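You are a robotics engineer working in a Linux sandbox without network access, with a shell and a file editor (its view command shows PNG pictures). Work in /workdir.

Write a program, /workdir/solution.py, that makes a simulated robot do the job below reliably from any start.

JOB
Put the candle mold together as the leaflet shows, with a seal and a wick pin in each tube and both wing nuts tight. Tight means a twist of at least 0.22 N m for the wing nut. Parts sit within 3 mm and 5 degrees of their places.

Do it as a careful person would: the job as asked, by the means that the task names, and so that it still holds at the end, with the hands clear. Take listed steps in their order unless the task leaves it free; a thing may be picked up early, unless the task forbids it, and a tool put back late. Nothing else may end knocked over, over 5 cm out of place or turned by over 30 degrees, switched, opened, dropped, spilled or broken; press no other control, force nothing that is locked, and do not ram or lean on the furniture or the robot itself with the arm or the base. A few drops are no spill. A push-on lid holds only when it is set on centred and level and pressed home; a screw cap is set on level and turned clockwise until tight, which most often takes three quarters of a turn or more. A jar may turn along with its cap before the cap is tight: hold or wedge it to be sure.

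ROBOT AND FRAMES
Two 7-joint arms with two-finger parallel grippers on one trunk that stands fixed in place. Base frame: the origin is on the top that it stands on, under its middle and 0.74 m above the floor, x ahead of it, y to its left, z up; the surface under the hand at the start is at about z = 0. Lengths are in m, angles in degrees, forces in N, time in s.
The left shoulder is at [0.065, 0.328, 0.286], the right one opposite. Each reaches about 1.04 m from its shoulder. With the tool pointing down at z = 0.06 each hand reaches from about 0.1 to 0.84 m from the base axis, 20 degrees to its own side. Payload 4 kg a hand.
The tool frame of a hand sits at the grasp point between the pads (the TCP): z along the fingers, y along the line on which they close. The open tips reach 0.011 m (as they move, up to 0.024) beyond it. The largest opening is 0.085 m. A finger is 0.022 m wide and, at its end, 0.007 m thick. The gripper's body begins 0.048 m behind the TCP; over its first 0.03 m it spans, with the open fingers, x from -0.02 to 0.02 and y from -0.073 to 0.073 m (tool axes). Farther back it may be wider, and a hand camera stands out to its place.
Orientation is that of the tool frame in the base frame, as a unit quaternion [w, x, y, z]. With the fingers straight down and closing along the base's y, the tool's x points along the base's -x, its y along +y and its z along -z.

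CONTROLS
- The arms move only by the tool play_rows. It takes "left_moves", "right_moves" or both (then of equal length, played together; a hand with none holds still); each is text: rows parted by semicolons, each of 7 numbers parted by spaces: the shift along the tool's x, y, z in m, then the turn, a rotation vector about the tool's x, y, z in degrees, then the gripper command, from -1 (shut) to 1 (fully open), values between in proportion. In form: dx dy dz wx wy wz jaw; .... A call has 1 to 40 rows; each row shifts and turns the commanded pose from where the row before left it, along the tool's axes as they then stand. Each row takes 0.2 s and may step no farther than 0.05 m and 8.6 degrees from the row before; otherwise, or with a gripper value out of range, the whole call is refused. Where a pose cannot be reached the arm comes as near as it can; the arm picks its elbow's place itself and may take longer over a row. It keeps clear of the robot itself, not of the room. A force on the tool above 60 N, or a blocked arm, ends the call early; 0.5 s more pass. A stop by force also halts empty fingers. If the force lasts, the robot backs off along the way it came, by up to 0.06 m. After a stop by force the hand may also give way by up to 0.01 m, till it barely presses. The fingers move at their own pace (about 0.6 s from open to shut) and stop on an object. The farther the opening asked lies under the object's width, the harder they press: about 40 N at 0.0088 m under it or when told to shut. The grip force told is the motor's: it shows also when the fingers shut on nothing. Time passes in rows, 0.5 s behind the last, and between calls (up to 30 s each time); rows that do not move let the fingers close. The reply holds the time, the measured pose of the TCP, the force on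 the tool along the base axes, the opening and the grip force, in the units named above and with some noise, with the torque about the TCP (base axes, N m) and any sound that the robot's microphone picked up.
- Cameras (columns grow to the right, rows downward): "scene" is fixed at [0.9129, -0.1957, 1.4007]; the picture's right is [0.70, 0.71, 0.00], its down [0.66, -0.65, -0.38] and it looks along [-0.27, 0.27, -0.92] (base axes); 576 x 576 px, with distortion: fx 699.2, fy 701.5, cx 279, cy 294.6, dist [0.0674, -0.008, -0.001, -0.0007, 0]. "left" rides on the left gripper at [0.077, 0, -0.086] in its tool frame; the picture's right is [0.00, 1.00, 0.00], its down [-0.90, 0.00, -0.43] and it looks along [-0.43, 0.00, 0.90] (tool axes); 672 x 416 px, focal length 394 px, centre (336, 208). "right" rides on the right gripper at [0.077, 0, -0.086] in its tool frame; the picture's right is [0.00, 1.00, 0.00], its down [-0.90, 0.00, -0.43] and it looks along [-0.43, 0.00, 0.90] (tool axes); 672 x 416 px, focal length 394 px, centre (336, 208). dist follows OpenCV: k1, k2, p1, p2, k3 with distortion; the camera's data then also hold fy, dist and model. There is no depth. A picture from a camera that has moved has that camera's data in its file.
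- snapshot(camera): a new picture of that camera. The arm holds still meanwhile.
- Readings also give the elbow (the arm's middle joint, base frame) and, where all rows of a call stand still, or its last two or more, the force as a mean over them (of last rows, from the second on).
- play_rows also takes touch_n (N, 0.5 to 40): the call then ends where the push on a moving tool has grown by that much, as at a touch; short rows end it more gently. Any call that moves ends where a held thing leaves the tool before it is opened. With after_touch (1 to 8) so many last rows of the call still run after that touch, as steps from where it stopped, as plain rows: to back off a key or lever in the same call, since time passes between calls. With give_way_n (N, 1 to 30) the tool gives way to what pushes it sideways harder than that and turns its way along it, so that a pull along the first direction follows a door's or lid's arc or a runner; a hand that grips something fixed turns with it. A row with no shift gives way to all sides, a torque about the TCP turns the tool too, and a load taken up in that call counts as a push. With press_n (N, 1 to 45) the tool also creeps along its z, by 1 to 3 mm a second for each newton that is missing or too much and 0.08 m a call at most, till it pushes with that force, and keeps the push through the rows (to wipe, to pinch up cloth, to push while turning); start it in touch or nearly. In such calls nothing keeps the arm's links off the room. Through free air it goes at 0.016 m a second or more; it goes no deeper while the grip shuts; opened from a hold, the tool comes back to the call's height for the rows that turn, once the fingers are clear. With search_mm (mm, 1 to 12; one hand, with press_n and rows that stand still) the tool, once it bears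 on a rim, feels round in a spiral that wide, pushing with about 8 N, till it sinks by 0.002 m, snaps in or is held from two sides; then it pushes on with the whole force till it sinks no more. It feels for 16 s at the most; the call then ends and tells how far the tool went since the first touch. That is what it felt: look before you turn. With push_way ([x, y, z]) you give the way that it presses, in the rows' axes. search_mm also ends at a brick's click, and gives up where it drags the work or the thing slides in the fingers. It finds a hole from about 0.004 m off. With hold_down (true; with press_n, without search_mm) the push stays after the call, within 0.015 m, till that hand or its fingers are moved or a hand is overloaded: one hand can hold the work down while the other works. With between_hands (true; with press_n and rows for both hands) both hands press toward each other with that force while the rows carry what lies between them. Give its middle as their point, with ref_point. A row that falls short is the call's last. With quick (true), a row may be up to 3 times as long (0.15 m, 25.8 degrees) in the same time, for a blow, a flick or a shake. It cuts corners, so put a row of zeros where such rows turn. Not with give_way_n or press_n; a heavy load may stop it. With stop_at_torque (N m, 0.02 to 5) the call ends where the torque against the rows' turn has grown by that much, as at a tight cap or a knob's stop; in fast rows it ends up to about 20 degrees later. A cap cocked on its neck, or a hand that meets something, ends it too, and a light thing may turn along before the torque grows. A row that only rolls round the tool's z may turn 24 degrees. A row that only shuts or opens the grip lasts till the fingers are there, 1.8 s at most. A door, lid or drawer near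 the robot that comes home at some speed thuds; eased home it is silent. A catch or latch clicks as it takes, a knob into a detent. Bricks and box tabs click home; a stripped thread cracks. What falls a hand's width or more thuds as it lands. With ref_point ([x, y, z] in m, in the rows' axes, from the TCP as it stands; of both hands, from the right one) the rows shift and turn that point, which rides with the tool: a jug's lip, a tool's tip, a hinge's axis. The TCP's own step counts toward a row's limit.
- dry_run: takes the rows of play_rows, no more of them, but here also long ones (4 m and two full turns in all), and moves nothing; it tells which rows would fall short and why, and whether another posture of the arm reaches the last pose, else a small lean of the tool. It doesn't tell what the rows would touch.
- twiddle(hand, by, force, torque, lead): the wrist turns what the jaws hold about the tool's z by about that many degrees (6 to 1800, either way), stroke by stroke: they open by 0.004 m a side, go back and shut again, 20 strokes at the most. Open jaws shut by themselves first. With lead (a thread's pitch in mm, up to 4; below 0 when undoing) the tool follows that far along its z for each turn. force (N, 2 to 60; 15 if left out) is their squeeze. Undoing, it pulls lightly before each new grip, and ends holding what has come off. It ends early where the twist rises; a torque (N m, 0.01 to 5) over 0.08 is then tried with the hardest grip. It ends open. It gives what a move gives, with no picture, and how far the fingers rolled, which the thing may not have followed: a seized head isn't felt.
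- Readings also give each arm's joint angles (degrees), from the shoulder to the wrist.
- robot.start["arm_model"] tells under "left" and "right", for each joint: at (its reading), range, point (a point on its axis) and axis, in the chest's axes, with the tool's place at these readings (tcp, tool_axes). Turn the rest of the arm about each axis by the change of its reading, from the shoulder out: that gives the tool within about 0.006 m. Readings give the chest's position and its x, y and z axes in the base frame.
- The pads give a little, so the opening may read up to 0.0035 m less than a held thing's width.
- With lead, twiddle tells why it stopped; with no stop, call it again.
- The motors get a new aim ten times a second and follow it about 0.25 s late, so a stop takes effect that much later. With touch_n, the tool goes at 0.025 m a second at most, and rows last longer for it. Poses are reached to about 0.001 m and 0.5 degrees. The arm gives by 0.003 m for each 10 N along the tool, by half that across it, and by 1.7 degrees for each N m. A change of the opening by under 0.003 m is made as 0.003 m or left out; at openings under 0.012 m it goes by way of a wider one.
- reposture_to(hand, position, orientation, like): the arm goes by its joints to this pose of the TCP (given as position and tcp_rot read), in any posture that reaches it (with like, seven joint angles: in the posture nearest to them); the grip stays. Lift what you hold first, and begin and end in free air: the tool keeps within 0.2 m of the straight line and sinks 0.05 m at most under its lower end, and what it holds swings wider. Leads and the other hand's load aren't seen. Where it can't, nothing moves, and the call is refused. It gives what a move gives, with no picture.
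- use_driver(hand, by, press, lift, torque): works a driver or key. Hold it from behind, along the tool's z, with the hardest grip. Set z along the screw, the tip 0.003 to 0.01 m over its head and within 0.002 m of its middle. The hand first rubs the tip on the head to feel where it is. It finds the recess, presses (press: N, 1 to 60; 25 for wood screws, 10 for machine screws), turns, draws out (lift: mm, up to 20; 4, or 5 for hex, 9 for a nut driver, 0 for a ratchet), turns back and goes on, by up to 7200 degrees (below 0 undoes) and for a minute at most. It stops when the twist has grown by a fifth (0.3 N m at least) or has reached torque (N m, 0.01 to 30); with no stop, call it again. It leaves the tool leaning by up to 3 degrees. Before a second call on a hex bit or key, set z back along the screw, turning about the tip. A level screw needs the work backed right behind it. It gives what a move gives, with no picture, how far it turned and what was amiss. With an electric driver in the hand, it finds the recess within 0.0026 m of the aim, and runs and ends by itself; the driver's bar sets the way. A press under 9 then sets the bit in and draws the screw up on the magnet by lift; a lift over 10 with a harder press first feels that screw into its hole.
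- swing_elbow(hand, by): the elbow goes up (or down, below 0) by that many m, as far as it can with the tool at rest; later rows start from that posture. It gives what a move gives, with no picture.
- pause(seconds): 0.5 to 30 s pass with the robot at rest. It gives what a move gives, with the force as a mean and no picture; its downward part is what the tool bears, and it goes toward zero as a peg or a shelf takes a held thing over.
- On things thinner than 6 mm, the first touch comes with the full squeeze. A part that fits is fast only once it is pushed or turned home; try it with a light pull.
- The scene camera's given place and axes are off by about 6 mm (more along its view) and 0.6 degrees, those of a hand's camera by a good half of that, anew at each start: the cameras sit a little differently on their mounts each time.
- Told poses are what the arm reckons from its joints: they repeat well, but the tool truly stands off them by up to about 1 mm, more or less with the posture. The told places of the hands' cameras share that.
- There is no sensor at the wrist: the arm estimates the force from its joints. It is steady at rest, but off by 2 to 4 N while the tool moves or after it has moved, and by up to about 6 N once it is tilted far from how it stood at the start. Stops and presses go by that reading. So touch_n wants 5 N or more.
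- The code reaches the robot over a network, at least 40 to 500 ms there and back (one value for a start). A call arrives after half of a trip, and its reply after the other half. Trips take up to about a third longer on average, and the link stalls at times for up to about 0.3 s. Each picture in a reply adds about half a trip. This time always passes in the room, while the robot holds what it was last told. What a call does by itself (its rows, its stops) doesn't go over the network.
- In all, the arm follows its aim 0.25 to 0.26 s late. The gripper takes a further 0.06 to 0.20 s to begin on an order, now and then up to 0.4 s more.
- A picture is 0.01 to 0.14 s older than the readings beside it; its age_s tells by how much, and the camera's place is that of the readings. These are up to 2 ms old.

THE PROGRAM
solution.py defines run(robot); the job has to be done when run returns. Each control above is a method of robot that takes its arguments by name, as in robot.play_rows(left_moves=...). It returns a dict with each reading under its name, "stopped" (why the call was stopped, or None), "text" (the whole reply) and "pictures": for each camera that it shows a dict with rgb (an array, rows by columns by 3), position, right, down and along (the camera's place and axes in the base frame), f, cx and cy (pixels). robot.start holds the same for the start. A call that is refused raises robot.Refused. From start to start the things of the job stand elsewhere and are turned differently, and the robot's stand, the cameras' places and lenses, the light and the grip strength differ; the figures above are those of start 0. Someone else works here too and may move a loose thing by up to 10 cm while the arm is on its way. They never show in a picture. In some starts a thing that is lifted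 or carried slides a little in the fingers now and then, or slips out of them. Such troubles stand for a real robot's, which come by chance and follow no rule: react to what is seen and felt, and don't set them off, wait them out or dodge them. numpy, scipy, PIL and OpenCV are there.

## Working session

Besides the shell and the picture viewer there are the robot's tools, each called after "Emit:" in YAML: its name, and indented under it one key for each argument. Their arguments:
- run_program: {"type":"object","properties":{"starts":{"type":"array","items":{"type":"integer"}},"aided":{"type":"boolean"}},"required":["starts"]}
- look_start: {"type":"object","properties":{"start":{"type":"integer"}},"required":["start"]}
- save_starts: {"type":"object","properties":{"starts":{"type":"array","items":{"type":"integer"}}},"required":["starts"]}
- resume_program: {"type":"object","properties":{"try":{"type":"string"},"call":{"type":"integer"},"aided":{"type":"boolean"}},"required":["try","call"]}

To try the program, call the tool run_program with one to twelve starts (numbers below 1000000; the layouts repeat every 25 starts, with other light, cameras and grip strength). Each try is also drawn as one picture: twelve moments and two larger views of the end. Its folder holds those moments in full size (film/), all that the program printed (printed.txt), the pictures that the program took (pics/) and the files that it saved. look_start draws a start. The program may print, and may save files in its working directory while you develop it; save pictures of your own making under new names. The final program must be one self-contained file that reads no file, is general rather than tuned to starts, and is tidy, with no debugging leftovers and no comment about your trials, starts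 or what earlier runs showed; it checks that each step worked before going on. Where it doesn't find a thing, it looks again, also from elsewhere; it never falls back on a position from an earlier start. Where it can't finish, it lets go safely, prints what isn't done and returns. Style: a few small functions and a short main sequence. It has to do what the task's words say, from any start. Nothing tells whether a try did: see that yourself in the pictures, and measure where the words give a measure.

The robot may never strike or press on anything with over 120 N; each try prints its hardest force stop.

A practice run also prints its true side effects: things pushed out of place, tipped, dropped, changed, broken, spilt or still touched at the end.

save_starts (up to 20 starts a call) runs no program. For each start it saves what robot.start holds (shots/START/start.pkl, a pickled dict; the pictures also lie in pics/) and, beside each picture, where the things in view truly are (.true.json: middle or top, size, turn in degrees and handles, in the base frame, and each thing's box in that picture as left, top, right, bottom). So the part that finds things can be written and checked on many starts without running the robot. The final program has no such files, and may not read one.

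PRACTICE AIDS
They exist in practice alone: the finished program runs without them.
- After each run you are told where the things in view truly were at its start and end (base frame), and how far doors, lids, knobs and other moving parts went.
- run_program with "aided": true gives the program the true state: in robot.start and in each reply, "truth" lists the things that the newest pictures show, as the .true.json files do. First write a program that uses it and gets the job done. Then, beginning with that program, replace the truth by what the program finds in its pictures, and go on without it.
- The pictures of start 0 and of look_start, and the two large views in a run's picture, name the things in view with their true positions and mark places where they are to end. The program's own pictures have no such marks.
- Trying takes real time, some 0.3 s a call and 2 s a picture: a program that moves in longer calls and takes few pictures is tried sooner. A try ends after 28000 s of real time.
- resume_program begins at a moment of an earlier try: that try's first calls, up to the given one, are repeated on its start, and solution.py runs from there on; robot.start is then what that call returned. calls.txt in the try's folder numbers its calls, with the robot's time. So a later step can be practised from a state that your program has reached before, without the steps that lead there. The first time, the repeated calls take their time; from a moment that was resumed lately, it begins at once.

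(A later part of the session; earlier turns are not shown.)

View /workdir/runs/004_start0/film.png

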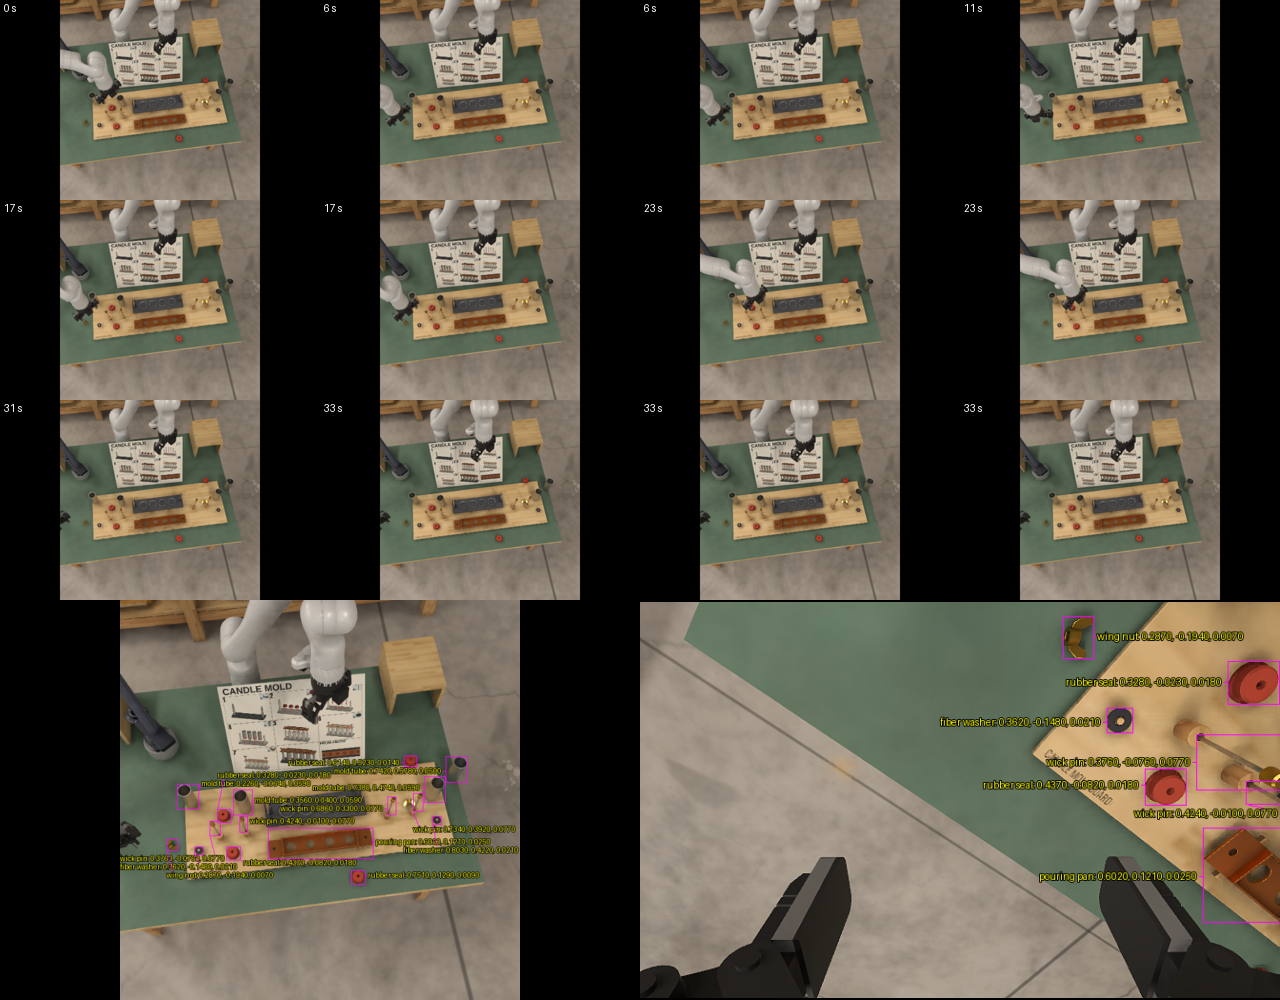

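```bash
cd /workdir; cat > tmp/mont.py <<'E'
import sys,glob
from PIL import Image, ImageDraw
def mont(files,out,cols=3,crop=None,scale=1):
    ims=[Image.open(f).convert('RGB') for f in files]
    if crop: ims=[i.crop(crop) for i in ims]
    ims=[i.resize((int(i.width*scale),int(i.height*scale)),Image.BICUBIC) for i in ims]
    w=max(i.width for i in ims);h=max(i.height for i in ims)
    W=Image.new('RGB',(w*cols,h*((len(ims)+cols-1)//cols)))
    for k,(i,f) in enumerate(zip(ims,files)):
        ImageDraw.Draw(i).text((2,2),f.split('/')[-1],fill=(255,255,0))
        W.paste(i,((k%cols)*w,(k//cols)*h))
    W.save(out)
if __name__=='__main__':
    import argparse
    a=argparse.ArgumentParser();a.add_argument('files',nargs='+');a.add_argument('-o',default='tmp/o.png');a.add_argument('-c',type=int,default=3);a.add_argument('-s',type=float,default=1);a.add_argument('--crop',default=None)
    a=a.parse_args()
    mont(a.files,a.o,a.c,tuple(map(int,a.crop.split(','))) if a.crop else None,a.s)
E
P=runs/004_start0/pics; python3 tmp/mont.py $P/003_right.png $P/006_right.png $P/008_right.png $P/010_right.png $P/013_right.png $P/017_right.png --crop 276,148,396,268 -s 4 -o tmp/o.png;  python3 tmp/mont.py $P/020_right.png $P/023_right.png $P/025_right.png $P/027_right.png -c 2 -s 1.2 -o tmp/o2.png
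```

```text
(no output)
```

View /workdir/tmp/o.png

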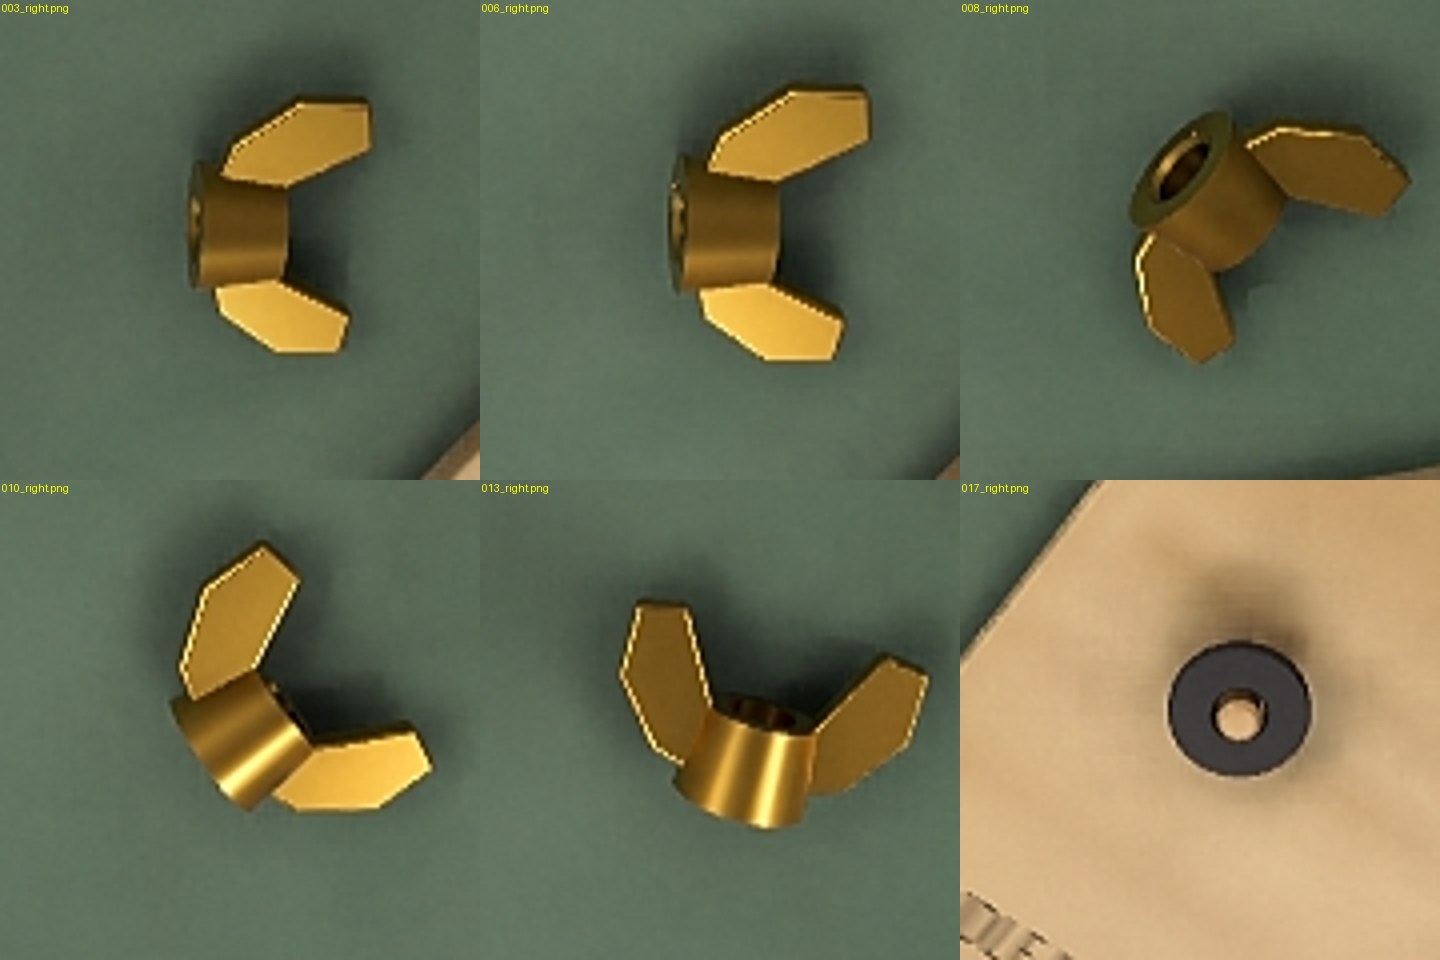

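View /workdir/tmp/o2.png

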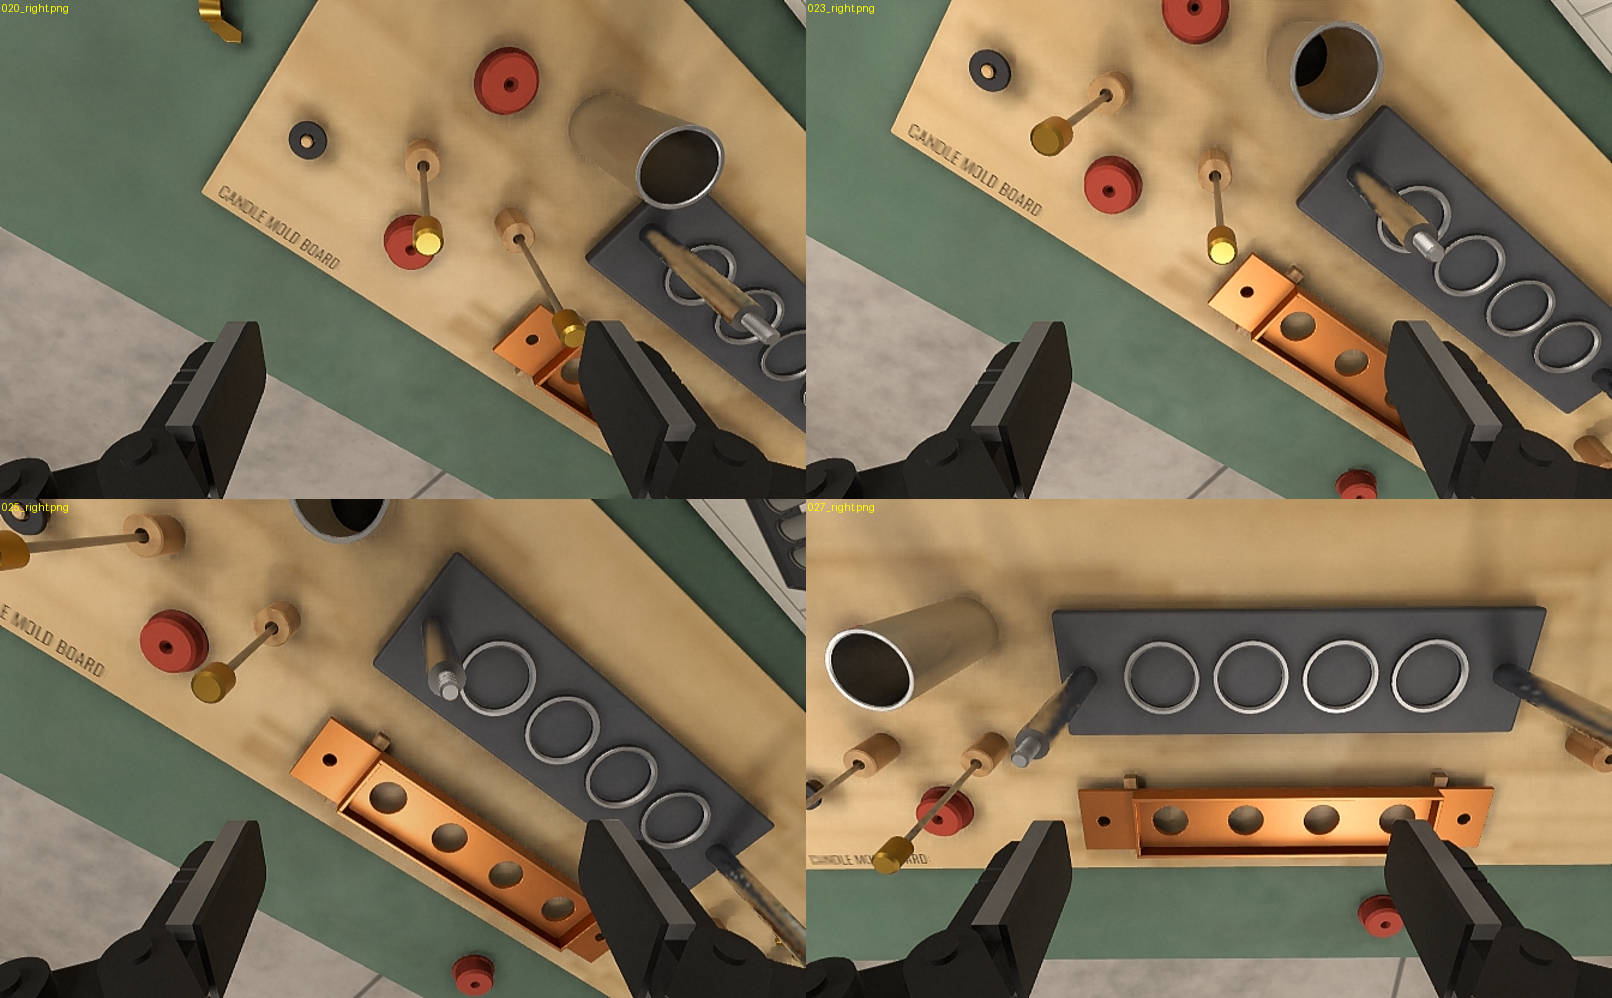

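```bash
cd /workdir; mkdir -p dev; cat > dev/x0.py <<'E'
import time, pickle, numpy as np
from scipy.spatial.transform import Rotation as Rot
np.set_printoptions(precision=4,suppress=True,linewidth=160)
def pose(r, h):
    w,x,y,z = r[h+'_tcp_rot']
    return np.array(r[h+'_position'],float), Rot.from_quat([x,y,z,w]).as_matrix()
def rz(a): return Rot.from_euler('z',a,degrees=True).as_matrix()
def ry(a): return Rot.from_euler('y',a,degrees=True).as_matrix()
def tool(cam_az,tilt=0):
    "camera side toward cam_az; tilt>0 swings fingers toward the camera side"
    return rz(cam_az)@np.diag([1.,-1,-1])@ry(tilt)
def rows(p0,R0,p1,R1,jaw,step=0.04):
    rv = Rot.from_matrix(R0.T@R1).as_rotvec()
    n = int(max(1,np.ceil(np.linalg.norm(p1-p0)/step),np.ceil(np.degrees(np.linalg.norm(rv))/8)))
    out=[];R=R0
    for i in range(n):
        d=R.T@(p1-p0)/n
        out.append(' '.join('%.5f'%v for v in [*d,*np.degrees(rv/n),jaw]))
        R=R@Rot.from_rotvec(rv/n).as_matrix()
    return ';'.join(out)
class B:
    def __init__(s,robot): s.robot=robot; s.r=robot.start; s.shots=[]; s.jaw={'left':1,'right':1}
    def show(s,h,tag=''):
        r=s.r
        print(tag,h,r['time_s'],r[h+'_position'],r[h+'_tcp_rot'],'F',r[h+'_wrist_force'],'T',r[h+'_torque'],'w',r[h+'_gripper_width'],r[h+'_grasp_force'],'q',r[h+'_joint angles'],r['stopped'])
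    def go(s,h,p,R,jaw=None,step=0.04,quiet=False,**k):
        p0,R0=pose(s.r,h)
        if jaw is not None: s.jaw[h]=jaw
        s.r=s.robot.play_rows(**{h+'_moves':rows(p0,R0,np.array(p,float),R,s.jaw[h],step)},**k)
        if not quiet: s.show(h,'go %s'%np.array(p))
        return s.r
    def raw(s,h,txt,**k):
        s.r=s.robot.play_rows(**{h+'_moves':txt},**k); s.show(h,'raw '+txt[:40]); return s.r
    def snap(s,h,tag=''):
        r=s.robot.snapshot(camera=h)
        s.shots.append((tag,h,s.r,r['pictures'][h],r.get('truth')))
        return r['pictures'][h]
    def look(s,h,pt,dist,R,tag=''):
        cam=np.array(pt)-dist*(R@[-0.43,0,0.903])
        s.go(h,cam-R@[0.077,0,-0.086],R)
        return s.snap(h,tag)
    def save(s): pickle.dump(s.shots,open('shots.pkl','wb'))
E
cat dev/x0.py - > solution.py <<'E'
def run(robot):
    b=B(robot); h='left'
    b.go('right',[0.35,-0.35,0.33],tool(180))
    b.go(h,[0.55,0.3,0.36],tool(180))
    for i in range(2): b.raw(h,'0 0 0 0 0 0 1')
    for i in range(4): b.raw(h,'0.0003 0 0 0 0 0 1')
    for i in range(4): b.raw(h,'-0.0003 0 0 0 0 0 1')
    for i in range(3): b.raw(h,'0 0.001 0 0 0 0 1')
    for i in range(3): b.raw(h,'0 -0.001 0 0 0 0 1')
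    for i in range(3): b.raw(h,'0 0 0 0.2 0 0 1')
    b.r=robot.pause(seconds=1); b.show(h)
    c=np.array([0.535,0.173,0.02])
    for az,t in [(232,0),(232,25),(270,10),(322,0),(322,25),(10,10),(52,0),(52,25),(100,10)]:
        b.look(h,c,0.33,tool(az,t),'base')
    b.go(h,[0.55,0.2,0.3],tool(20))
    b.go(h,[0.55,0.2,0.3],tool(322))
    b.go(h,[0.55,0.2,0.3],tool(322,-30))
    b.look(h,c+[0,0,0.05],0.30,tool(322,-35),'side')
    b.look(h,c+[0.135*0.616,0.135*.788,0.11],0.19,tool(322,-35),'side')
    b.look(h,[0.686,0.33,0.13],0.19,tool(322,-35),'side')
    b.go(h,[0.6,0.2,0.3],tool(322,-20))
    b.look(h,[0.751,0.129,0.01],0.19,tool(340,45),'side')
    b.go(h,[0.6,0.2,0.3],tool(322,0))
    b.save()
E
```

```text
(no output)
```

Emit:
run_program:
  starts: [0]
  aided: true

```text
start 0: the program ran to its end; ended at 59 s after 53 calls; force stops 0; side effects: none; picture: runs/005_start0/film.png
truly, at the start (base frame, m): mold tube middle [0.356, 0.04, 0.059], turned 52.0 degrees; rubber seal middle [0.437, -0.082, 0.018], turned 9.0 degrees; wick pin middle [0.424, -0.01, 0.077], turned 52.0 degrees; mold tube middle [0.226, -0.064, 0.059], turned -116.0 degrees; rubber seal middle [0.328, -0.023, 0.018], turned -26.0 degrees; wick pin middle [0.376, -0.076, 0.077], turned 52.0 degrees; mold tube middle [0.742, 0.578, 0.05], turned 23.0 degrees; rubber seal middle [0.751, 0.129, 0.009], turned -163.0 degrees; wick pin middle [0.686, 0.33, 0.077], turned 52.0 degrees; mold tube middle [0.738, 0.474, 0.059], turned -59.0 degrees; rubber seal middle [0.614, 0.523, 0.014], turned 70.0 degrees; wick pin middle [0.734, 0.392, 0.077], turned 52.0 degrees; pouring pan middle [0.602, 0.121, 0.025], turned 52.0 degrees; fiber washer middle [0.362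, -0.148, 0.021], turned 52.0 degrees; fiber washer middle [0.803, 0.422, 0.021], turned 52.0 degrees; wing nut middle [0.287, -0.194, 0.007], turned 175.0 degrees
truly, at the end (base frame, m): mold tube middle [0.356, 0.04, 0.059], turned 52.0 degrees; rubber seal middle [0.437, -0.082, 0.018], turned 9.0 degrees; wick pin middle [0.424, -0.01, 0.077], turned 52.0 degrees; mold tube middle [0.226, -0.064, 0.059], turned -116.0 degrees; rubber seal middle [0.328, -0.023, 0.018], turned -26.0 degrees; wick pin middle [0.376, -0.076, 0.077], turned 52.0 degrees; mold tube middle [0.742, 0.578, 0.05], turned 23.0 degrees; rubber seal middle [0.751, 0.129, 0.009], turned -163.0 degrees; wick pin middle [0.686, 0.33, 0.077], turned 52.0 degrees; mold tube middle [0.738, 0.474, 0.059], turned -59.0 degrees; rubber seal middle [0.614, 0.523, 0.014], turned 70.0 degrees; wick pin middle [0.734, 0.392, 0.077], turned 52.0 degrees; pouring pan middle [0.602, 0.121, 0.025], turned 52.0 degrees; fiber washer middle [0.362, -0.148, 0.021], turned 52.0 degrees; fiber washer middle [0.803, 0.422, 0.021], turned 52.0 degrees; wing nut middle [0.287, -0.194, 0.007], turned 175.0 degrees
] [-0.007, 0.992, 0.088, 0.086] F [0.2, 0.0, 0.0] T [0.07, 0.12, -0.11] w 0.0853 0.1 q [167.5, -32.9, 131.6, 86.9, 33.6, 65.3, -52.6] None
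go [0.575  0.2241 0.232 ] left 37.9 [0.5741, 0.2243, 0.2321] [0.002, 0.898, 0.439, -0.001] F [0.4, 1.9, -0.1] T [-0.28, 0.02, -0.2] w 0.0853 0.0 q [165.1, -38.1, 136.1, 77.0, 26.1, 75.1, -81.5] None
go [0.5161 0.1488 0.2396] left 39.9 [0.5163, 0.1482, 0.2394] [-0.097, 0.878, 0.427, 0.195] F [1.3, 1.4, -3.0] T [0.16, 0.35, -0.16] w 0.0853 0.0 q [175.3, -45.2, 107.4, 91.2, 64.2, 92.1, -127.6] None
go [0.5303 0.1997 0.24  ] left 42.2 [0.53, 0.1997, 0.2391] [-0.068, 0.641, 0.762, 0.057] F [2.5, 1.6, 0.9] T [-0.27, 0.38, -0.09] w 0.0853 0.1 q [164.7, -46.1, 111.4, 79.6, 47.4, 91.3, -152.3] None
go [0.55 0.2  0.3 ] left 45.2 [0.5497, 0.2003, 0.2998] [0.004, 0.984, 0.175, 0.001] F [2.2, 1.1, -0.6] T [-0.19, 0.32, -0.31] w 0.0853 0.0 q [156.4, -53.4, 88.2, 73.1, 54.8, 101.0, -74.0] None
go [0.55 0.2  0.3 ] left 47.5 [0.5502, 0.2007, 0.3004] [-0.001, 0.945, -0.326, -0.001] F [-1.5, 1.1, -1.7] T [-0.05, -0.29, -0.11] w 0.0853 0.1 q [157.2, -54.6, 86.4, 72.4, 56.6, 103.1, -16.5] None
go [0.55 0.2  0.3 ] left 48.9 [0.5496, 0.1998, 0.2996] [-0.053, 0.933, -0.321, -0.152] F [1.4, -0.1, -0.7] T [-0.07, 0.23, 0.04] w 0.0853 0.0 q [175.1, -53.5, 112.3, 49.8, 48.0, 117.2, -3.0] None
go [0.6521 0.0815 0.1916] left 49.8 [0.5505, 0.1995, 0.2977] [-0.054, 0.934, -0.321, -0.151] F [2.4, 0.7, 0.0] T [-0.17, 0.44, 0.19] w 0.0853 0.0 q [175.1, -53.6, 112.2, 50.0, 48.1, 117.0, -3.1] None
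go [0.6599 0.2468 0.1974] left 50.8 [0.5522, 0.2015, 0.2936] [-0.055, 0.933, -0.321, -0.155] F [2.1, 0.7, 0.2] T [-0.11, 0.22, 0.2] w 0.0853 0.1 q [175.3, -54.2, 112.5, 49.5, 48.5, 117.2, -2.7] None
go [0.7277 0.2974 0.1974] left 51.9 [0.5567, 0.2044, 0.2908] [-0.055, 0.933, -0.321, -0.155] F [3.2, 1.8, 0.3] T [-0.31, 0.42, 0.23] w 0.0853 0.0 q [175.2, -54.7, 112.7, 48.9, 49.0, 117.2, -2.1] None
go [0.6 0.2 0.3] left 53.0 [0.5588, 0.2053, 0.2911] [-0.055, 0.933, -0.321, -0.155] F [3.3, 1.9, 0.2] T [-0.41, 0.54, 0.25] w 0.0853 0.2 q [175.4, -54.8, 112.8, 48.3, 49.3, 117.4, -1.6] None
go [0.6973 0.1486 0.0738] left 56.0 [0.6972, 0.1482, 0.0733] [0.067, 0.91, -0.159, 0.377] F [-0.3, 1.9, -0.9] T [0.04, 0.03, -0.42] w 0.0853 0.1 q [153.9, -68.7, 115.7, 108.7, 130.3, 44.4, -89.5] None
go [0.6 0.2 0.3] left 59.0 [0.5998, 0.1994, 0.3009] [0.0, 0.945, -0.327, 0.0] F [0.7, 2.8, -0.5] T [-0.11, 0.18, -0.07] w 0.0853 0.1 q [163.1, -51.6, 101.7, 60.3, 51.1, 99.7, -4.5] None
```

```bash
cd /workdir; head -24 runs/005_start0/printed.txt | cut -c1-130; ls runs/005_start0 runs/005_start0/pics | tr '\n' ' '; P=runs/005_start0/pics; python3 tmp/mont.py $(ls $P/*left.png | sed -n '2p;5p;6p;8p;11p;14p') -c 2 -s 1.2 -o tmp/o.png
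```

```text
go [ 0.35 -0.35  0.33] right 4.0 [0.3497, -0.3496, 0.3295] [0.0, 0.0, 1.0, 0.001] F [1.4, -0.7, 0.7] T [-0.04, 0.27, 0.2] w 0.0853
go [0.55 0.3  0.36] left 5.7 [0.5501, 0.2995, 0.3598] [-0.001, 0.0, 1.0, 0.0] F [-0.2, 0.9, 1.2] T [-0.09, 0.11, -0.18] w 0.0853 0
raw 0 0 0 0 0 0 1 left 6.5 [0.5497, 0.3, 0.3601] [0.001, 0.0, 1.0, 0.0] F [-0.2, 0.9, 1.1] T [-0.09, 0.09, -0.19] w 0.0853 0.1 q [
raw 0 0 0 0 0 0 1 left 7.4 [0.5497, 0.3, 0.36] [0.0, 0.0, 1.0, 0.0] F [-0.1, 0.8, 1.1] T [-0.09, 0.12, -0.21] w 0.0853 0.0 q [145.
raw 0.0003 0 0 0 0 0 1 left 8.2 [0.5497, 0.3, 0.36] [0.0, 0.0, 1.0, 0.0] F [-0.2, 1.0, 1.0] T [-0.12, 0.1, -0.2] w 0.0853 0.1 q [1
raw 0.0003 0 0 0 0 0 1 left 9.1 [0.5497, 0.3, 0.36] [0.0, 0.0, 1.0, 0.0] F [-0.1, 1.1, 1.2] T [-0.13, 0.11, -0.19] w 0.0853 0.0 q 
raw 0.0003 0 0 0 0 0 1 left 9.9 [0.5497, 0.3, 0.36] [0.0, 0.0, 1.0, 0.0] F [-0.2, 0.7, 1.2] T [-0.06, 0.11, -0.17] w 0.0853 0.0 q 
raw 0.0003 0 0 0 0 0 1 left 10.7 [0.5483, 0.3002, 0.3601] [0.001, 0.0, 1.0, 0.0] F [0.3, 0.3, 0.9] T [0.03, 0.19, -0.12] w 0.0853 
raw -0.0003 0 0 0 0 0 1 left 11.6 [0.5483, 0.3002, 0.36] [0.0, 0.0, 1.0, 0.0] F [0.6, 0.6, 1.1] T [0.0, 0.24, -0.13] w 0.0853 0.0 
raw -0.0003 0 0 0 0 0 1 left 12.4 [0.5495, 0.3, 0.36] [0.0, 0.0, 1.0, 0.0] F [-0.4, 1.0, 1.5] T [-0.14, 0.15, -0.1] w 0.0853 0.1 q
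raw -0.0003 0 0 0 0 0 1 left 13.4 [0.5494, 0.3001, 0.3603] [0.0, 0.0, 1.0, 0.0] F [-0.2, 0.9, 1.5] T [-0.14, 0.16, -0.08] w 0.0853
raw -0.0003 0 0 0 0 0 1 left 14.2 [0.5494, 0.3001, 0.3602] [0.0, 0.0, 1.0, 0.0] F [-0.3, 0.8, 1.6] T [-0.14, 0.18, -0.09] w 0.0853
raw 0 0.001 0 0 0 0 1 left 15.1 [0.55, 0.3008, 0.3604] [0.0, 0.0, 1.0, 0.0] F [-0.7, 0.9, 1.6] T [-0.11, 0.03, -0.11] w 0.0853 0.0
raw 0 0.001 0 0 0 0 1 left 15.9 [0.5499, 0.3022, 0.3601] [0.0, 0.0, 1.0, 0.0] F [-0.4, 0.9, 0.8] T [-0.08, -0.04, -0.08] w 0.0853 
raw 0 0.001 0 0 0 0 1 left 16.9 [0.5499, 0.3027, 0.3601] [0.0, 0.0, 1.0, 0.0] F [-0.9, 0.8, 1.0] T [-0.06, -0.05, -0.1] w 0.0853 0
raw 0 -0.001 0 0 0 0 1 left 17.7 [0.5499, 0.3027, 0.36] [0.0, 0.0, 1.0, 0.0] F [-0.6, 0.8, 0.9] T [-0.06, 0.0, -0.12] w 0.0853 0.2
raw 0 -0.001 0 0 0 0 1 left 18.6 [0.5501, 0.3014, 0.3601] [0.0, 0.0, 1.0, 0.0] F [-0.2, 1.1, 0.8] T [-0.13, 0.04, -0.14] w 0.0853 
raw 0 -0.001 0 0 0 0 1 left 19.4 [0.5501, 0.2999, 0.3599] [0.0, 0.0, 1.0, 0.0] F [-0.8, 1.0, 1.4] T [-0.11, -0.09, -0.15] w 0.0853
raw 0 0 0 0.2 0 0 1 left 20.3 [0.5501, 0.3, 0.3599] [0.0, 0.0, 1.0, 0.0] F [-0.9, 0.9, 1.4] T [-0.09, -0.11, -0.13] w 0.0853 0.1 q
raw 0 0 0 0.2 0 0 1 left 21.1 [0.5501, 0.3, 0.3599] [0.0, 0.0, 1.0, 0.0] F [-0.8, 1.1, 1.2] T [-0.13, -0.11, -0.15] w 0.0853 0.1 q
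raw 0 0 0 0.2 0 0 1 left 22.0 [0.5501, 0.3002, 0.3598] [0.0, 0.0, 1.0, -0.007] F [-0.4, 0.8, 0.8] T [-0.11, -0.03, -0.23] w 0.0853
 left 23.6 [0.5501, 0.3001, 0.3599] [0.0, 0.0, 1.0, -0.006] F [-0.5, 0.9, 0.5] T [-0.12, -0.04, -0.22] w 0.0853 0.1 q [145.2, -45.
go [0.495  0.1219 0.232 ] left 25.8 [0.4949, 0.1216, 0.2317] [0.002, -0.439, 0.899, -0.001] F [0.5, 0.4, 1.0] T [0.17, 0.26, -0.13
go [0.5539 0.1972 0.2396] left 27.4 [0.5543, 0.1978, 0.24] [-0.197, -0.426, 0.878, -0.095] F [1.5, 0.8, 1.6] T [0.02, 0.27, -0.26]
runs/005_start0: calls.txt film film.png pics printed.txt shots.pkl solution.py  runs/005_start0/pics: 000_left.json 000_left.png 000_right.json 000_right.png 000_scene.json 000_scene.png 028_left.json 028_left.png 031_left.json 031_left.png 033_left.json 033_left.png 035_left.json 035_left.png 038_left.json 038_left.png 040_left.json 040_left.png 042_left.json 042_left.png 045_left.json 045_left.png 047_left.json 047_left.png 053_left.json 053_left.png 056_left.json 056_left.png 058_left.json 058_left.png 062_left.json 062_left.png 
```

View /workdir/tmp/o.png

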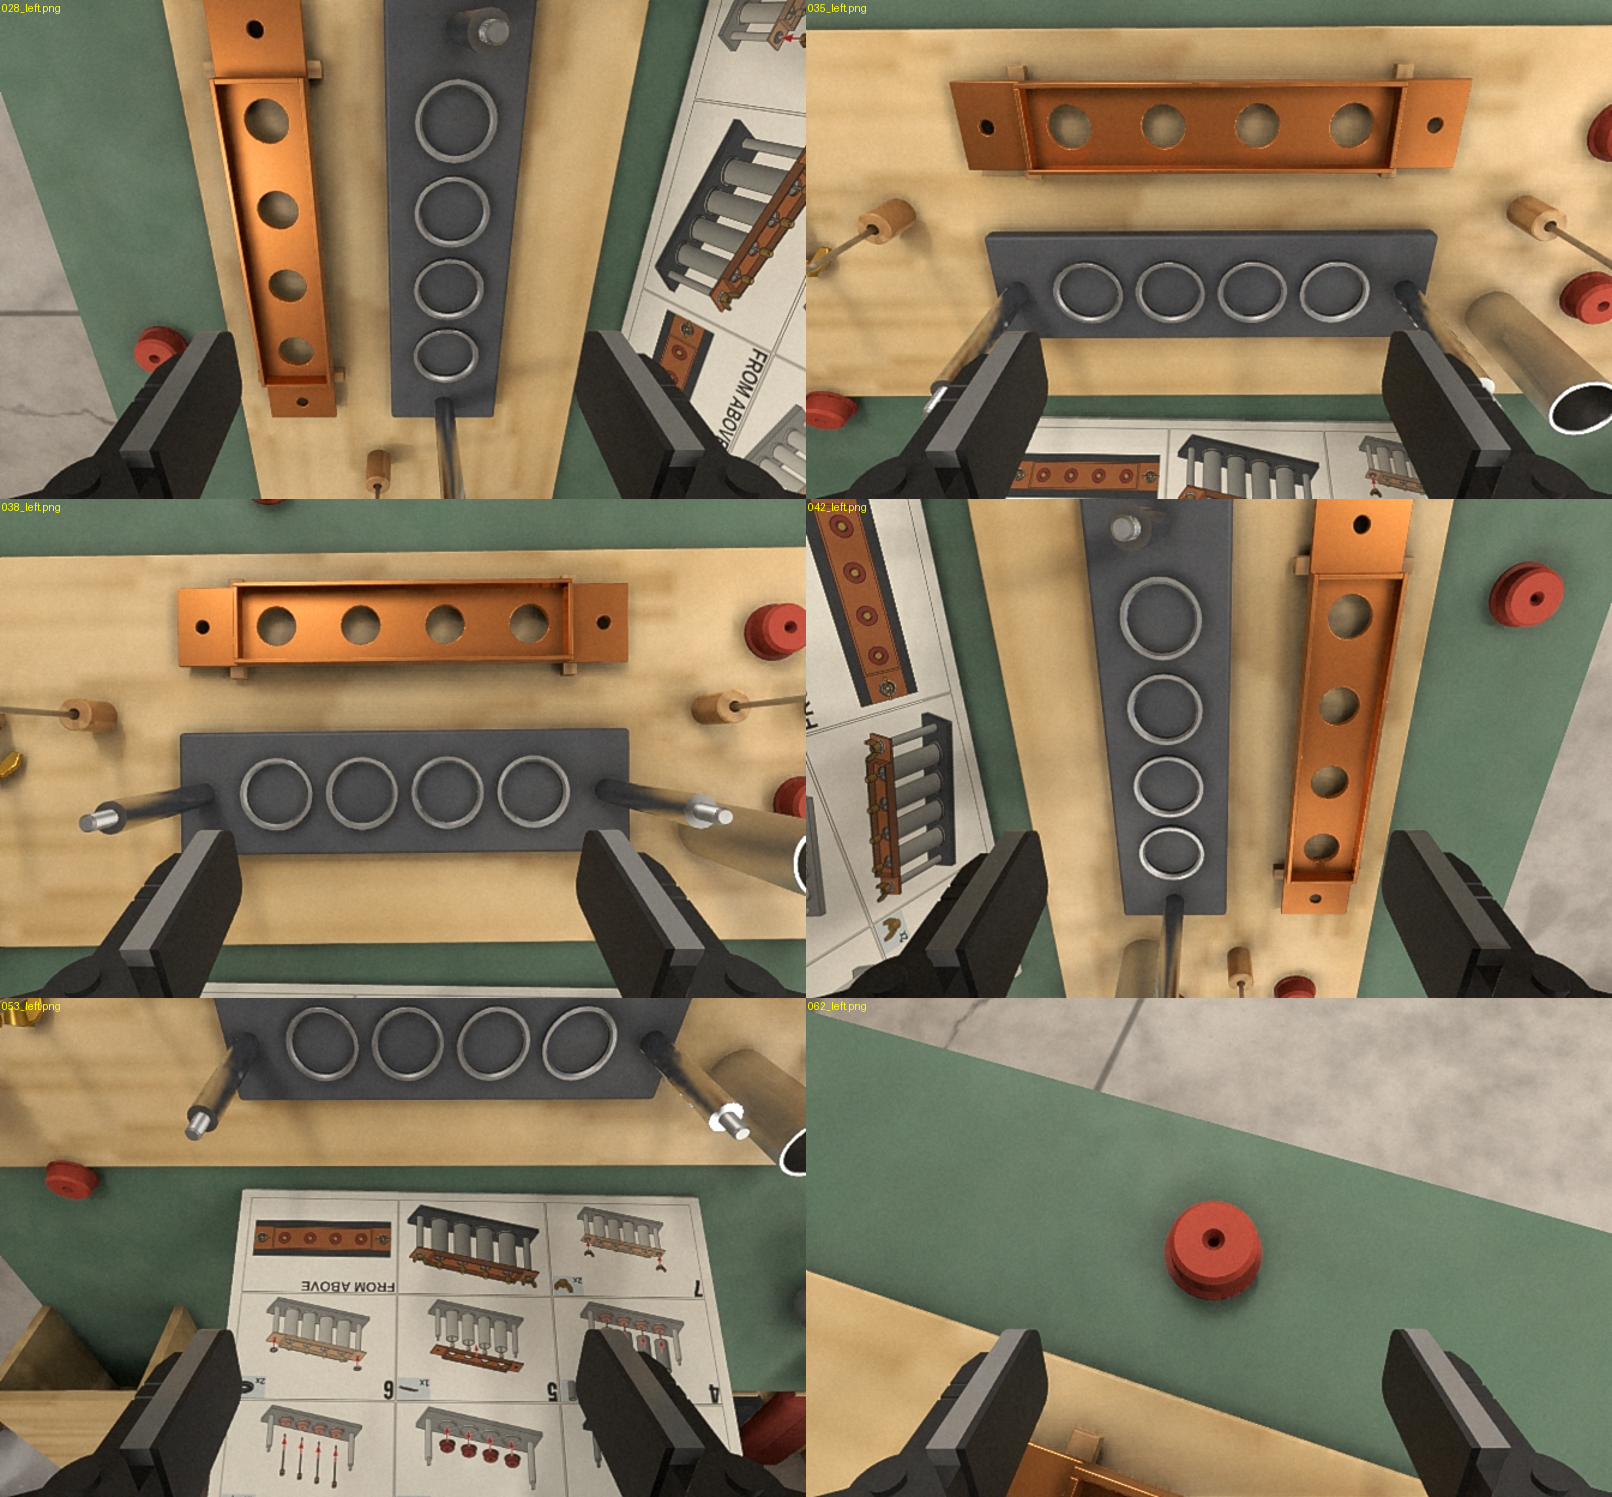

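```bash
cd /workdir; cat dev/x0.py - > solution.py <<'E'
def run(robot):
    b=B(robot); h='right'
    b.go('left',[0.6,0.6,0.38],tool(180))
    b.go(h,[0.35,-0.1,0.3],tool(250))
    b.go(h,[0.5,0.05,0.3],tool(322))
    b.go(h,[0.5,0.12,0.3],tool(322,-20))
    u=np.array([0.616,0.788,0]);v=np.array([-0.788,0.616,0]);c=np.array([0.525,0.175,0])
    for a,z in[(0.0,0.2),(-0.1,0.2),(0.1,0.2),(0.1,0.12),(0,0.12),(-0.1,0.12)]:
        b.go(h,c+u*a+v*(0.1+z*0.3)+[0,0,z+0.08],tool(322,-30)); b.snap(h,'leaf')
    b.go(h,[0.5,0.12,0.3],tool(322,-30))
    b.look(h,c-u*0.135+[0,0,0.125],0.19,tool(322,-35),'side')
    b.look(h,[0.424,-0.01,0.13],0.19,tool(322,-35),'side')
    b.go(h,[0.48,-0.17,0.25],tool(322,-35))
    b.look(h,[0.437,-0.082,0.018],0.22,tool(290,-25),'side')
    b.look(h,[0.362,-0.148,0.018],0.2,tool(290,-30),'side')
    b.go(h,[0.48,-0.17,0.25],tool(322,0))
    b.save()
E
```

```text
(no output)
```

Emit:
run_program:
  starts: [0]

```text
start 0: the program ran to its end; ended at 21 s after 27 calls; force stops 0; side effects: none; picture: runs/006_start0/film.png
truly, at the start (base frame, m): mold tube middle [0.356, 0.04, 0.059], turned 52.0 degrees; rubber seal middle [0.437, -0.082, 0.018], turned 9.0 degrees; wick pin middle [0.424, -0.01, 0.077], turned 52.0 degrees; mold tube middle [0.226, -0.064, 0.059], turned -116.0 degrees; rubber seal middle [0.328, -0.023, 0.018], turned -26.0 degrees; wick pin middle [0.376, -0.076, 0.077], turned 52.0 degrees; mold tube middle [0.742, 0.578, 0.05], turned 23.0 degrees; rubber seal middle [0.751, 0.129, 0.009], turned -163.0 degrees; wick pin middle [0.686, 0.33, 0.077], turned 52.0 degrees; mold tube middle [0.738, 0.474, 0.059], turned -59.0 degrees; rubber seal middle [0.614, 0.523, 0.014], turned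 70.0 degrees; wick pin middle [0.734, 0.392, 0.077], turned 52.0 degrees; pouring pan middle [0.602, 0.121, 0.025], turned 52.0 degrees; fiber washer middle [0.362, -0.148, 0.021], turned 52.0 degrees; fiber washer middle [0.803, 0.422, 0.021], turned 52.0 degrees; wing nut middle [0.287, -0.194, 0.007], turned 175.0 degrees
truly, at the end (base frame, m): mold tube middle [0.356, 0.04, 0.059], turned 52.0 degrees; rubber seal middle [0.437, -0.082, 0.018], turned 9.0 degrees; wick pin middle [0.424, -0.01, 0.077], turned 52.0 degrees; mold tube middle [0.226, -0.064, 0.059], turned -116.0 degrees; rubber seal middle [0.328, -0.023, 0.018], turned -26.0 degrees; wick pin middle [0.376, -0.076, 0.077], turned 52.0 degrees; mold tube middle [0.742, 0.578, 0.05], turned 23.0 degrees; rubber seal middle [0.751, 0.129, 0.009], turned -163.0 degrees; wick pin middle [0.686, 0.33, 0.077], turned 52.0 degrees; mold tube middle [0.738, 0.474, 0.059], turned -59.0 degrees; rubber seal middle [0.614, 0.523, 0.014], turned 70.0 degrees; wick pin middle [0.734, 0.392, 0.077], turned 52.0 degrees; pouring pan middle [0.602, 0.121, 0.025], turned 52.0 degrees; fiber washer middle [0.362, -0.148, 0.021], turned 52.0 degrees; fiber washer middle [0.803, 0.422, 0.021], turned 52.0 degrees; wing nut middle [0.287, -0.194, 0.007], turned 175.0 degrees
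] T [0.03, 0.07, 0.11] w 0.0853 0.0 q [3.6, 66.8, -117.5, 84.0, 67.0, 116.7, 175.5] None
go [0.3373 0.1948 0.28  ] right 9.5 [0.3954, -0.0383, 0.2971] [-0.005, 0.74, -0.672, -0.011] F [0.3, -0.5, 1.2] T [-0.01, -0.01, 0.13] w 0.0853 0.1 q [4.7, 67.9, -118.7, 83.8, 67.8, 117.5, 175.4] None
go [0.4605 0.3524 0.28  ] right 10.6 [0.3942, -0.0347, 0.2969] [-0.01, 0.74, -0.672, -0.011] F [0.3, -0.8, -0.4] T [0.08, 0.02, 0.13] w 0.0853 0.1 q [4.9, 67.8, -118.6, 84.1, 68.1, 117.1, 175.2] None
go [0.4794 0.3376 0.2   ] right 11.6 [0.3944, -0.0307, 0.2948] [-0.01, 0.743, -0.669, -0.015] F [-0.1, -0.7, 1.1] T [-0.12, -0.02, 0.08] w 0.0853 0.0 q [5.6, 68.8, -119.5, 83.8, 68.9, 117.6, 175.3] None
go [0.4178 0.2588 0.2   ] right 12.7 [0.3936, -0.0256, 0.2927] [-0.015, 0.746, -0.666, -0.019] F [-0.6, -0.8, 1.0] T [-0.01, -0.03, 0.12] w 0.0853 0.1 q [5.8, 69.1, -119.5, 84.1, 69.3, 116.8, 175.6] None
go [0.3562 0.18   0.2   ] right 13.8 [0.3915, -0.0211, 0.2895] [-0.02, 0.752, -0.659, -0.023] F [-0.5, -1.4, 2.1] T [0.2, 0.05, 0.08] w 0.0853 0.0 q [6.6, 70.4, -121.0, 84.7, 70.5, 117.5, 175.4] None
go [0.5  0.12 0.3 ] right 14.9 [0.3908, -0.0202, 0.2896] [-0.02, 0.752, -0.659, -0.023] F [0.2, -1.2, 1.0] T [0.14, 0.12, 0.04] w 0.0853 0.0 q [6.7, 70.4, -120.9, 84.7, 70.5, 117.4, 175.3] None
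go [0.4836 0.036  0.1924] right 15.7 [0.391, -0.0197, 0.2886] [-0.02, 0.751, -0.659, -0.028] F [0.6, -1.1, -0.1] T [0.09, 0.34, 0.06] w 0.0853 0.1 q [6.5, 70.7, -121.1, 84.8, 70.4, 117.1, 175.3] None
go [ 0.4657 -0.0426  0.1974] right 16.8 [0.3911, -0.0197, 0.2875] [-0.019, 0.754, -0.656, -0.028] F [0.7, -1.0, 0.0] T [-0.01, 0.35, 0.02] w 0.0853 0.0 q [6.6, 71.1, -121.5, 84.9, 70.8, 117.4, 175.6] None
go [ 0.48 -0.17  0.25] right 17.8 [0.3901, -0.0222, 0.286] [-0.025, 0.754, -0.655, -0.032] F [1.0, -0.9, -0.5] T [-0.03, 0.33, 0.0] w 0.0853 0.0 q [5.9, 71.4, -121.9, 86.0, 70.6, 116.8, 175.3] None
go [ 0.4587 -0.1417  0.1127] right 18.7 [0.3957, -0.035, 0.2665] [-0.038, 0.759, -0.648, -0.051] F [-0.2, 0.4, 0.9] T [-0.19, 0.09, 0.04] w 0.0853 0.0 q [3.5, 76.4, -125.9, 90.6, 73.1, 117.3, 175.2] None
go [ 0.3808 -0.1998  0.0954] right 19.9 [0.39, -0.0836, 0.2166] [-0.07, 0.77, -0.627, -0.098] F [0.5, 0.3, -0.5] T [-0.2, 0.2, 0.11] w 0.0853 0.1 q [-4.2, 87.9, -133.5, 104.2, 74.8, 117.4, 175.3] None
go [ 0.48 -0.17  0.25] right 21.0 [0.3898, -0.0831, 0.2169] [-0.068, 0.771, -0.626, -0.096] F [0.4, 0.6, -0.4] T [-0.23, 0.18, 0.11] w 0.0853 0.1 q [-4.1, 87.8, -133.3, 104.0, 74.7, 117.4, 175.3] None
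```

```bash
cd /workdir; python3 - <<'E'
import pickle,os,numpy as np
for s in sorted(int(x) for x in os.listdir('shots')):
    d=pickle.load(open(f'shots/{s}/start.pkl','rb'))
    print(s,d['left_joint angles'],d['right_joint angles'],d['chest position'],d['arm_model']['left']['point'][1], [k for k in d['pictures']['left'] if k not in ('position','right','down','along','f','cx','cy','age_s','rgb')])
E
python3 tmp/mont.py shots/2/pics/000_scene.png shots/18/pics/000_scene.png -c 2 -s 1.45 -o tmp/o.png
```

```text
0 [114.6, -39.2, 73.8, 95.6, 37.6, 95.7, 139.3] [43.3, 21.5, -2.2, 89.6, 0.9, 69.0, 134.4] [0.0001, -0.0, 0.2858] [0.0649, 0.3278, 0.0] []
1 [-49.9, 34.1, -99.5, 100.0, 33.6, 87.0, 126.4] [-35.4, 30.6, -54.0, 91.2, 25.7, 71.4, 156.9] [0.0001, 0.0, 0.2859] [0.0559, 0.3335, 0.0] []
2 [4.3, 17.7, -30.8, 81.4, 9.0, 83.3, 145.1] [-5.5, 20.8, -40.8, 95.5, 14.4, 69.0, 141.4] [-0.0001, -0.0001, 0.2859] [0.0604, 0.3354, 0.0] []
3 [-32.7, 30.3, -66.7, 88.4, 28.1, 79.8, 143.9] [41.8, 28.7, 67.3, 88.2, -26.6, 80.8, -152.8] [-0.0, 0.0001, 0.2858] [0.0571, 0.3345, 0.0] []
4 [-29.2, 30.0, -63.7, 86.6, 27.1, 80.2, 143.9] [21.2, 10.5, -19.8, 85.6, 3.5, 84.6, 138.9] [0.0, -0.0, 0.2859] [0.0574, 0.3347, 0.0] []
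5 [-10.6, 18.2, -24.6, 92.9, 7.9, 70.7, 164.4] [3.8, 21.9, -33.9, 89.6, 12.6, 72.3, 140.4] [0.0, -0.0, 0.2859] [0.059, 0.3353, 0.0] []
6 [-11.7, 11.5, -36.7, 95.7, 7.1, 75.0, 153.9] [26.0, 23.4, 38.6, 93.5, -15.4, 68.5, -164.0] [-0.0001, 0.0001, 0.2858] [0.0589, 0.3353, 0.0] []
7 [38.7, 33.0, 73.0, 84.3, -31.5, 85.7, -146.0] [9.8, 25.3, -32.2, 85.0, 13.7, 73.6, 136.4] [-0.0, 0.0, 0.2859] [0.0634, 0.3342, 0.0] []
8 [-32.0, 23.8, 11.0, 81.8, -4.6, 74.9, -136.8] [-26.6, 31.9, -64.2, 85.1, 28.7, 81.0, 141.4] [0.0, 0.0, 0.2858] [0.0572, 0.3346, 0.0] []
9 [10.0, 20.6, -28.6, 79.0, 9.9, 82.8, 141.7] [40.9, 30.9, 65.1, 94.0, -29.0, 73.8, -150.6] [-0.0001, 0.0, 0.2858] [0.0609, 0.3353, 0.0] []
10 [-33.3, 32.7, -75.7, 80.2, 31.6, 90.7, 140.6] [2.9, 22.9, -35.6, 90.5, 13.9, 71.0, 139.1] [-0.0002, 0.0, 0.2858] [0.0571, 0.3345, 0.0] []
11 [115.4, -41.6, 74.9, 99.8, 40.0, 92.4, 136.5] [31.0, 25.1, 46.6, 93.7, -19.1, 69.6, -160.3] [0.0, -0.0, 0.2857] [0.0649, 0.3277, 0.0] []
13 [123.1, -40.8, 80.1, 96.5, 40.1, 91.5, 135.1] [-44.0, 45.5, -81.6, 90.9, 45.2, 83.3, 139.2] [-0.0, -0.0001, 0.2859] [0.0645, 0.3271, 0.0] []
14 [-21.9, 23.7, -50.4, 80.2, 18.1, 84.4, 152.2] [-2.6, 21.7, -41.3, 89.2, 14.7, 74.7, 139.5] [0.0001, -0.0002, 0.2859] [0.058, 0.335, 0.0] []
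15 [-33.5, 32.8, -72.3, 86.2, 31.3, 83.6, 140.4] [-43.4, 42.4, -77.1, 90.8, 41.7, 80.8, 142.6] [0.0001, -0.0, 0.2859] [0.057, 0.3345, 0.0] []
16 [0.2, 21.3, -35.8, 93.2, 13.1, 69.8, 141.3] [-47.9, 36.3, -87.8, 91.6, 36.3, 87.3, 138.7] [0.0001, 0.0, 0.2857] [0.06, 0.3354, 0.0] []
17 [-36.3, 28.5, -53.8, 83.3, 23.0, 79.8, 161.8] [35.8, 27.3, 55.0, 93.9, -23.4, 71.2, -156.1] [0.0001, -0.0001, 0.2858] [0.0568, 0.3343, 0.0] []
18 [120.9, -24.6, 82.1, 100.4, 24.5, 83.7, 137.6] [16.9, 22.7, -21.8, 80.2, 8.4, 78.7, 141.1] [-0.0, -0.0, 0.2858] [0.0646, 0.3272, 0.0] []
19 [128.6, -46.5, 77.1, 95.5, 45.1, 95.4, 128.4] [9.5, 23.1, -31.6, 81.0, 12.0, 79.2, 138.7] [0.0002, 0.0001, 0.2857] [0.0642, 0.3266, 0.0] []
21 [37.6, 30.0, 73.7, 82.8, -28.7, 88.2, -145.2] [1.7, 21.7, -35.3, 91.3, 13.1, 71.2, 140.6] [0.0001, -0.0, 0.2857] [0.0633, 0.3343, 0.0] []
22 [-20.0, 8.2, -41.9, 89.8, 5.5, 84.1, 157.8] [-0.5, 18.9, -37.5, 83.8, 11.5, 81.3, 142.9] [-0.0001, -0.0, 0.2858] [0.0582, 0.3351, 0.0] []
23 [-36.6, 32.8, -73.7, 88.9, 31.7, 82.2, 140.9] [-5.5, 16.8, -40.0, 84.4, 10.7, 82.7, 145.3] [0.0001, 0.0001, 0.2858] [0.0568, 0.3343, 0.0] []
24 [0.6, 18.2, -35.7, 81.5, 10.6, 83.7, 143.9] [43.9, 34.7, 72.9, 94.1, -34.0, 77.0, -145.7] [-0.0001, -0.0, 0.2858] [0.0601, 0.3354, 0.0] []
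```

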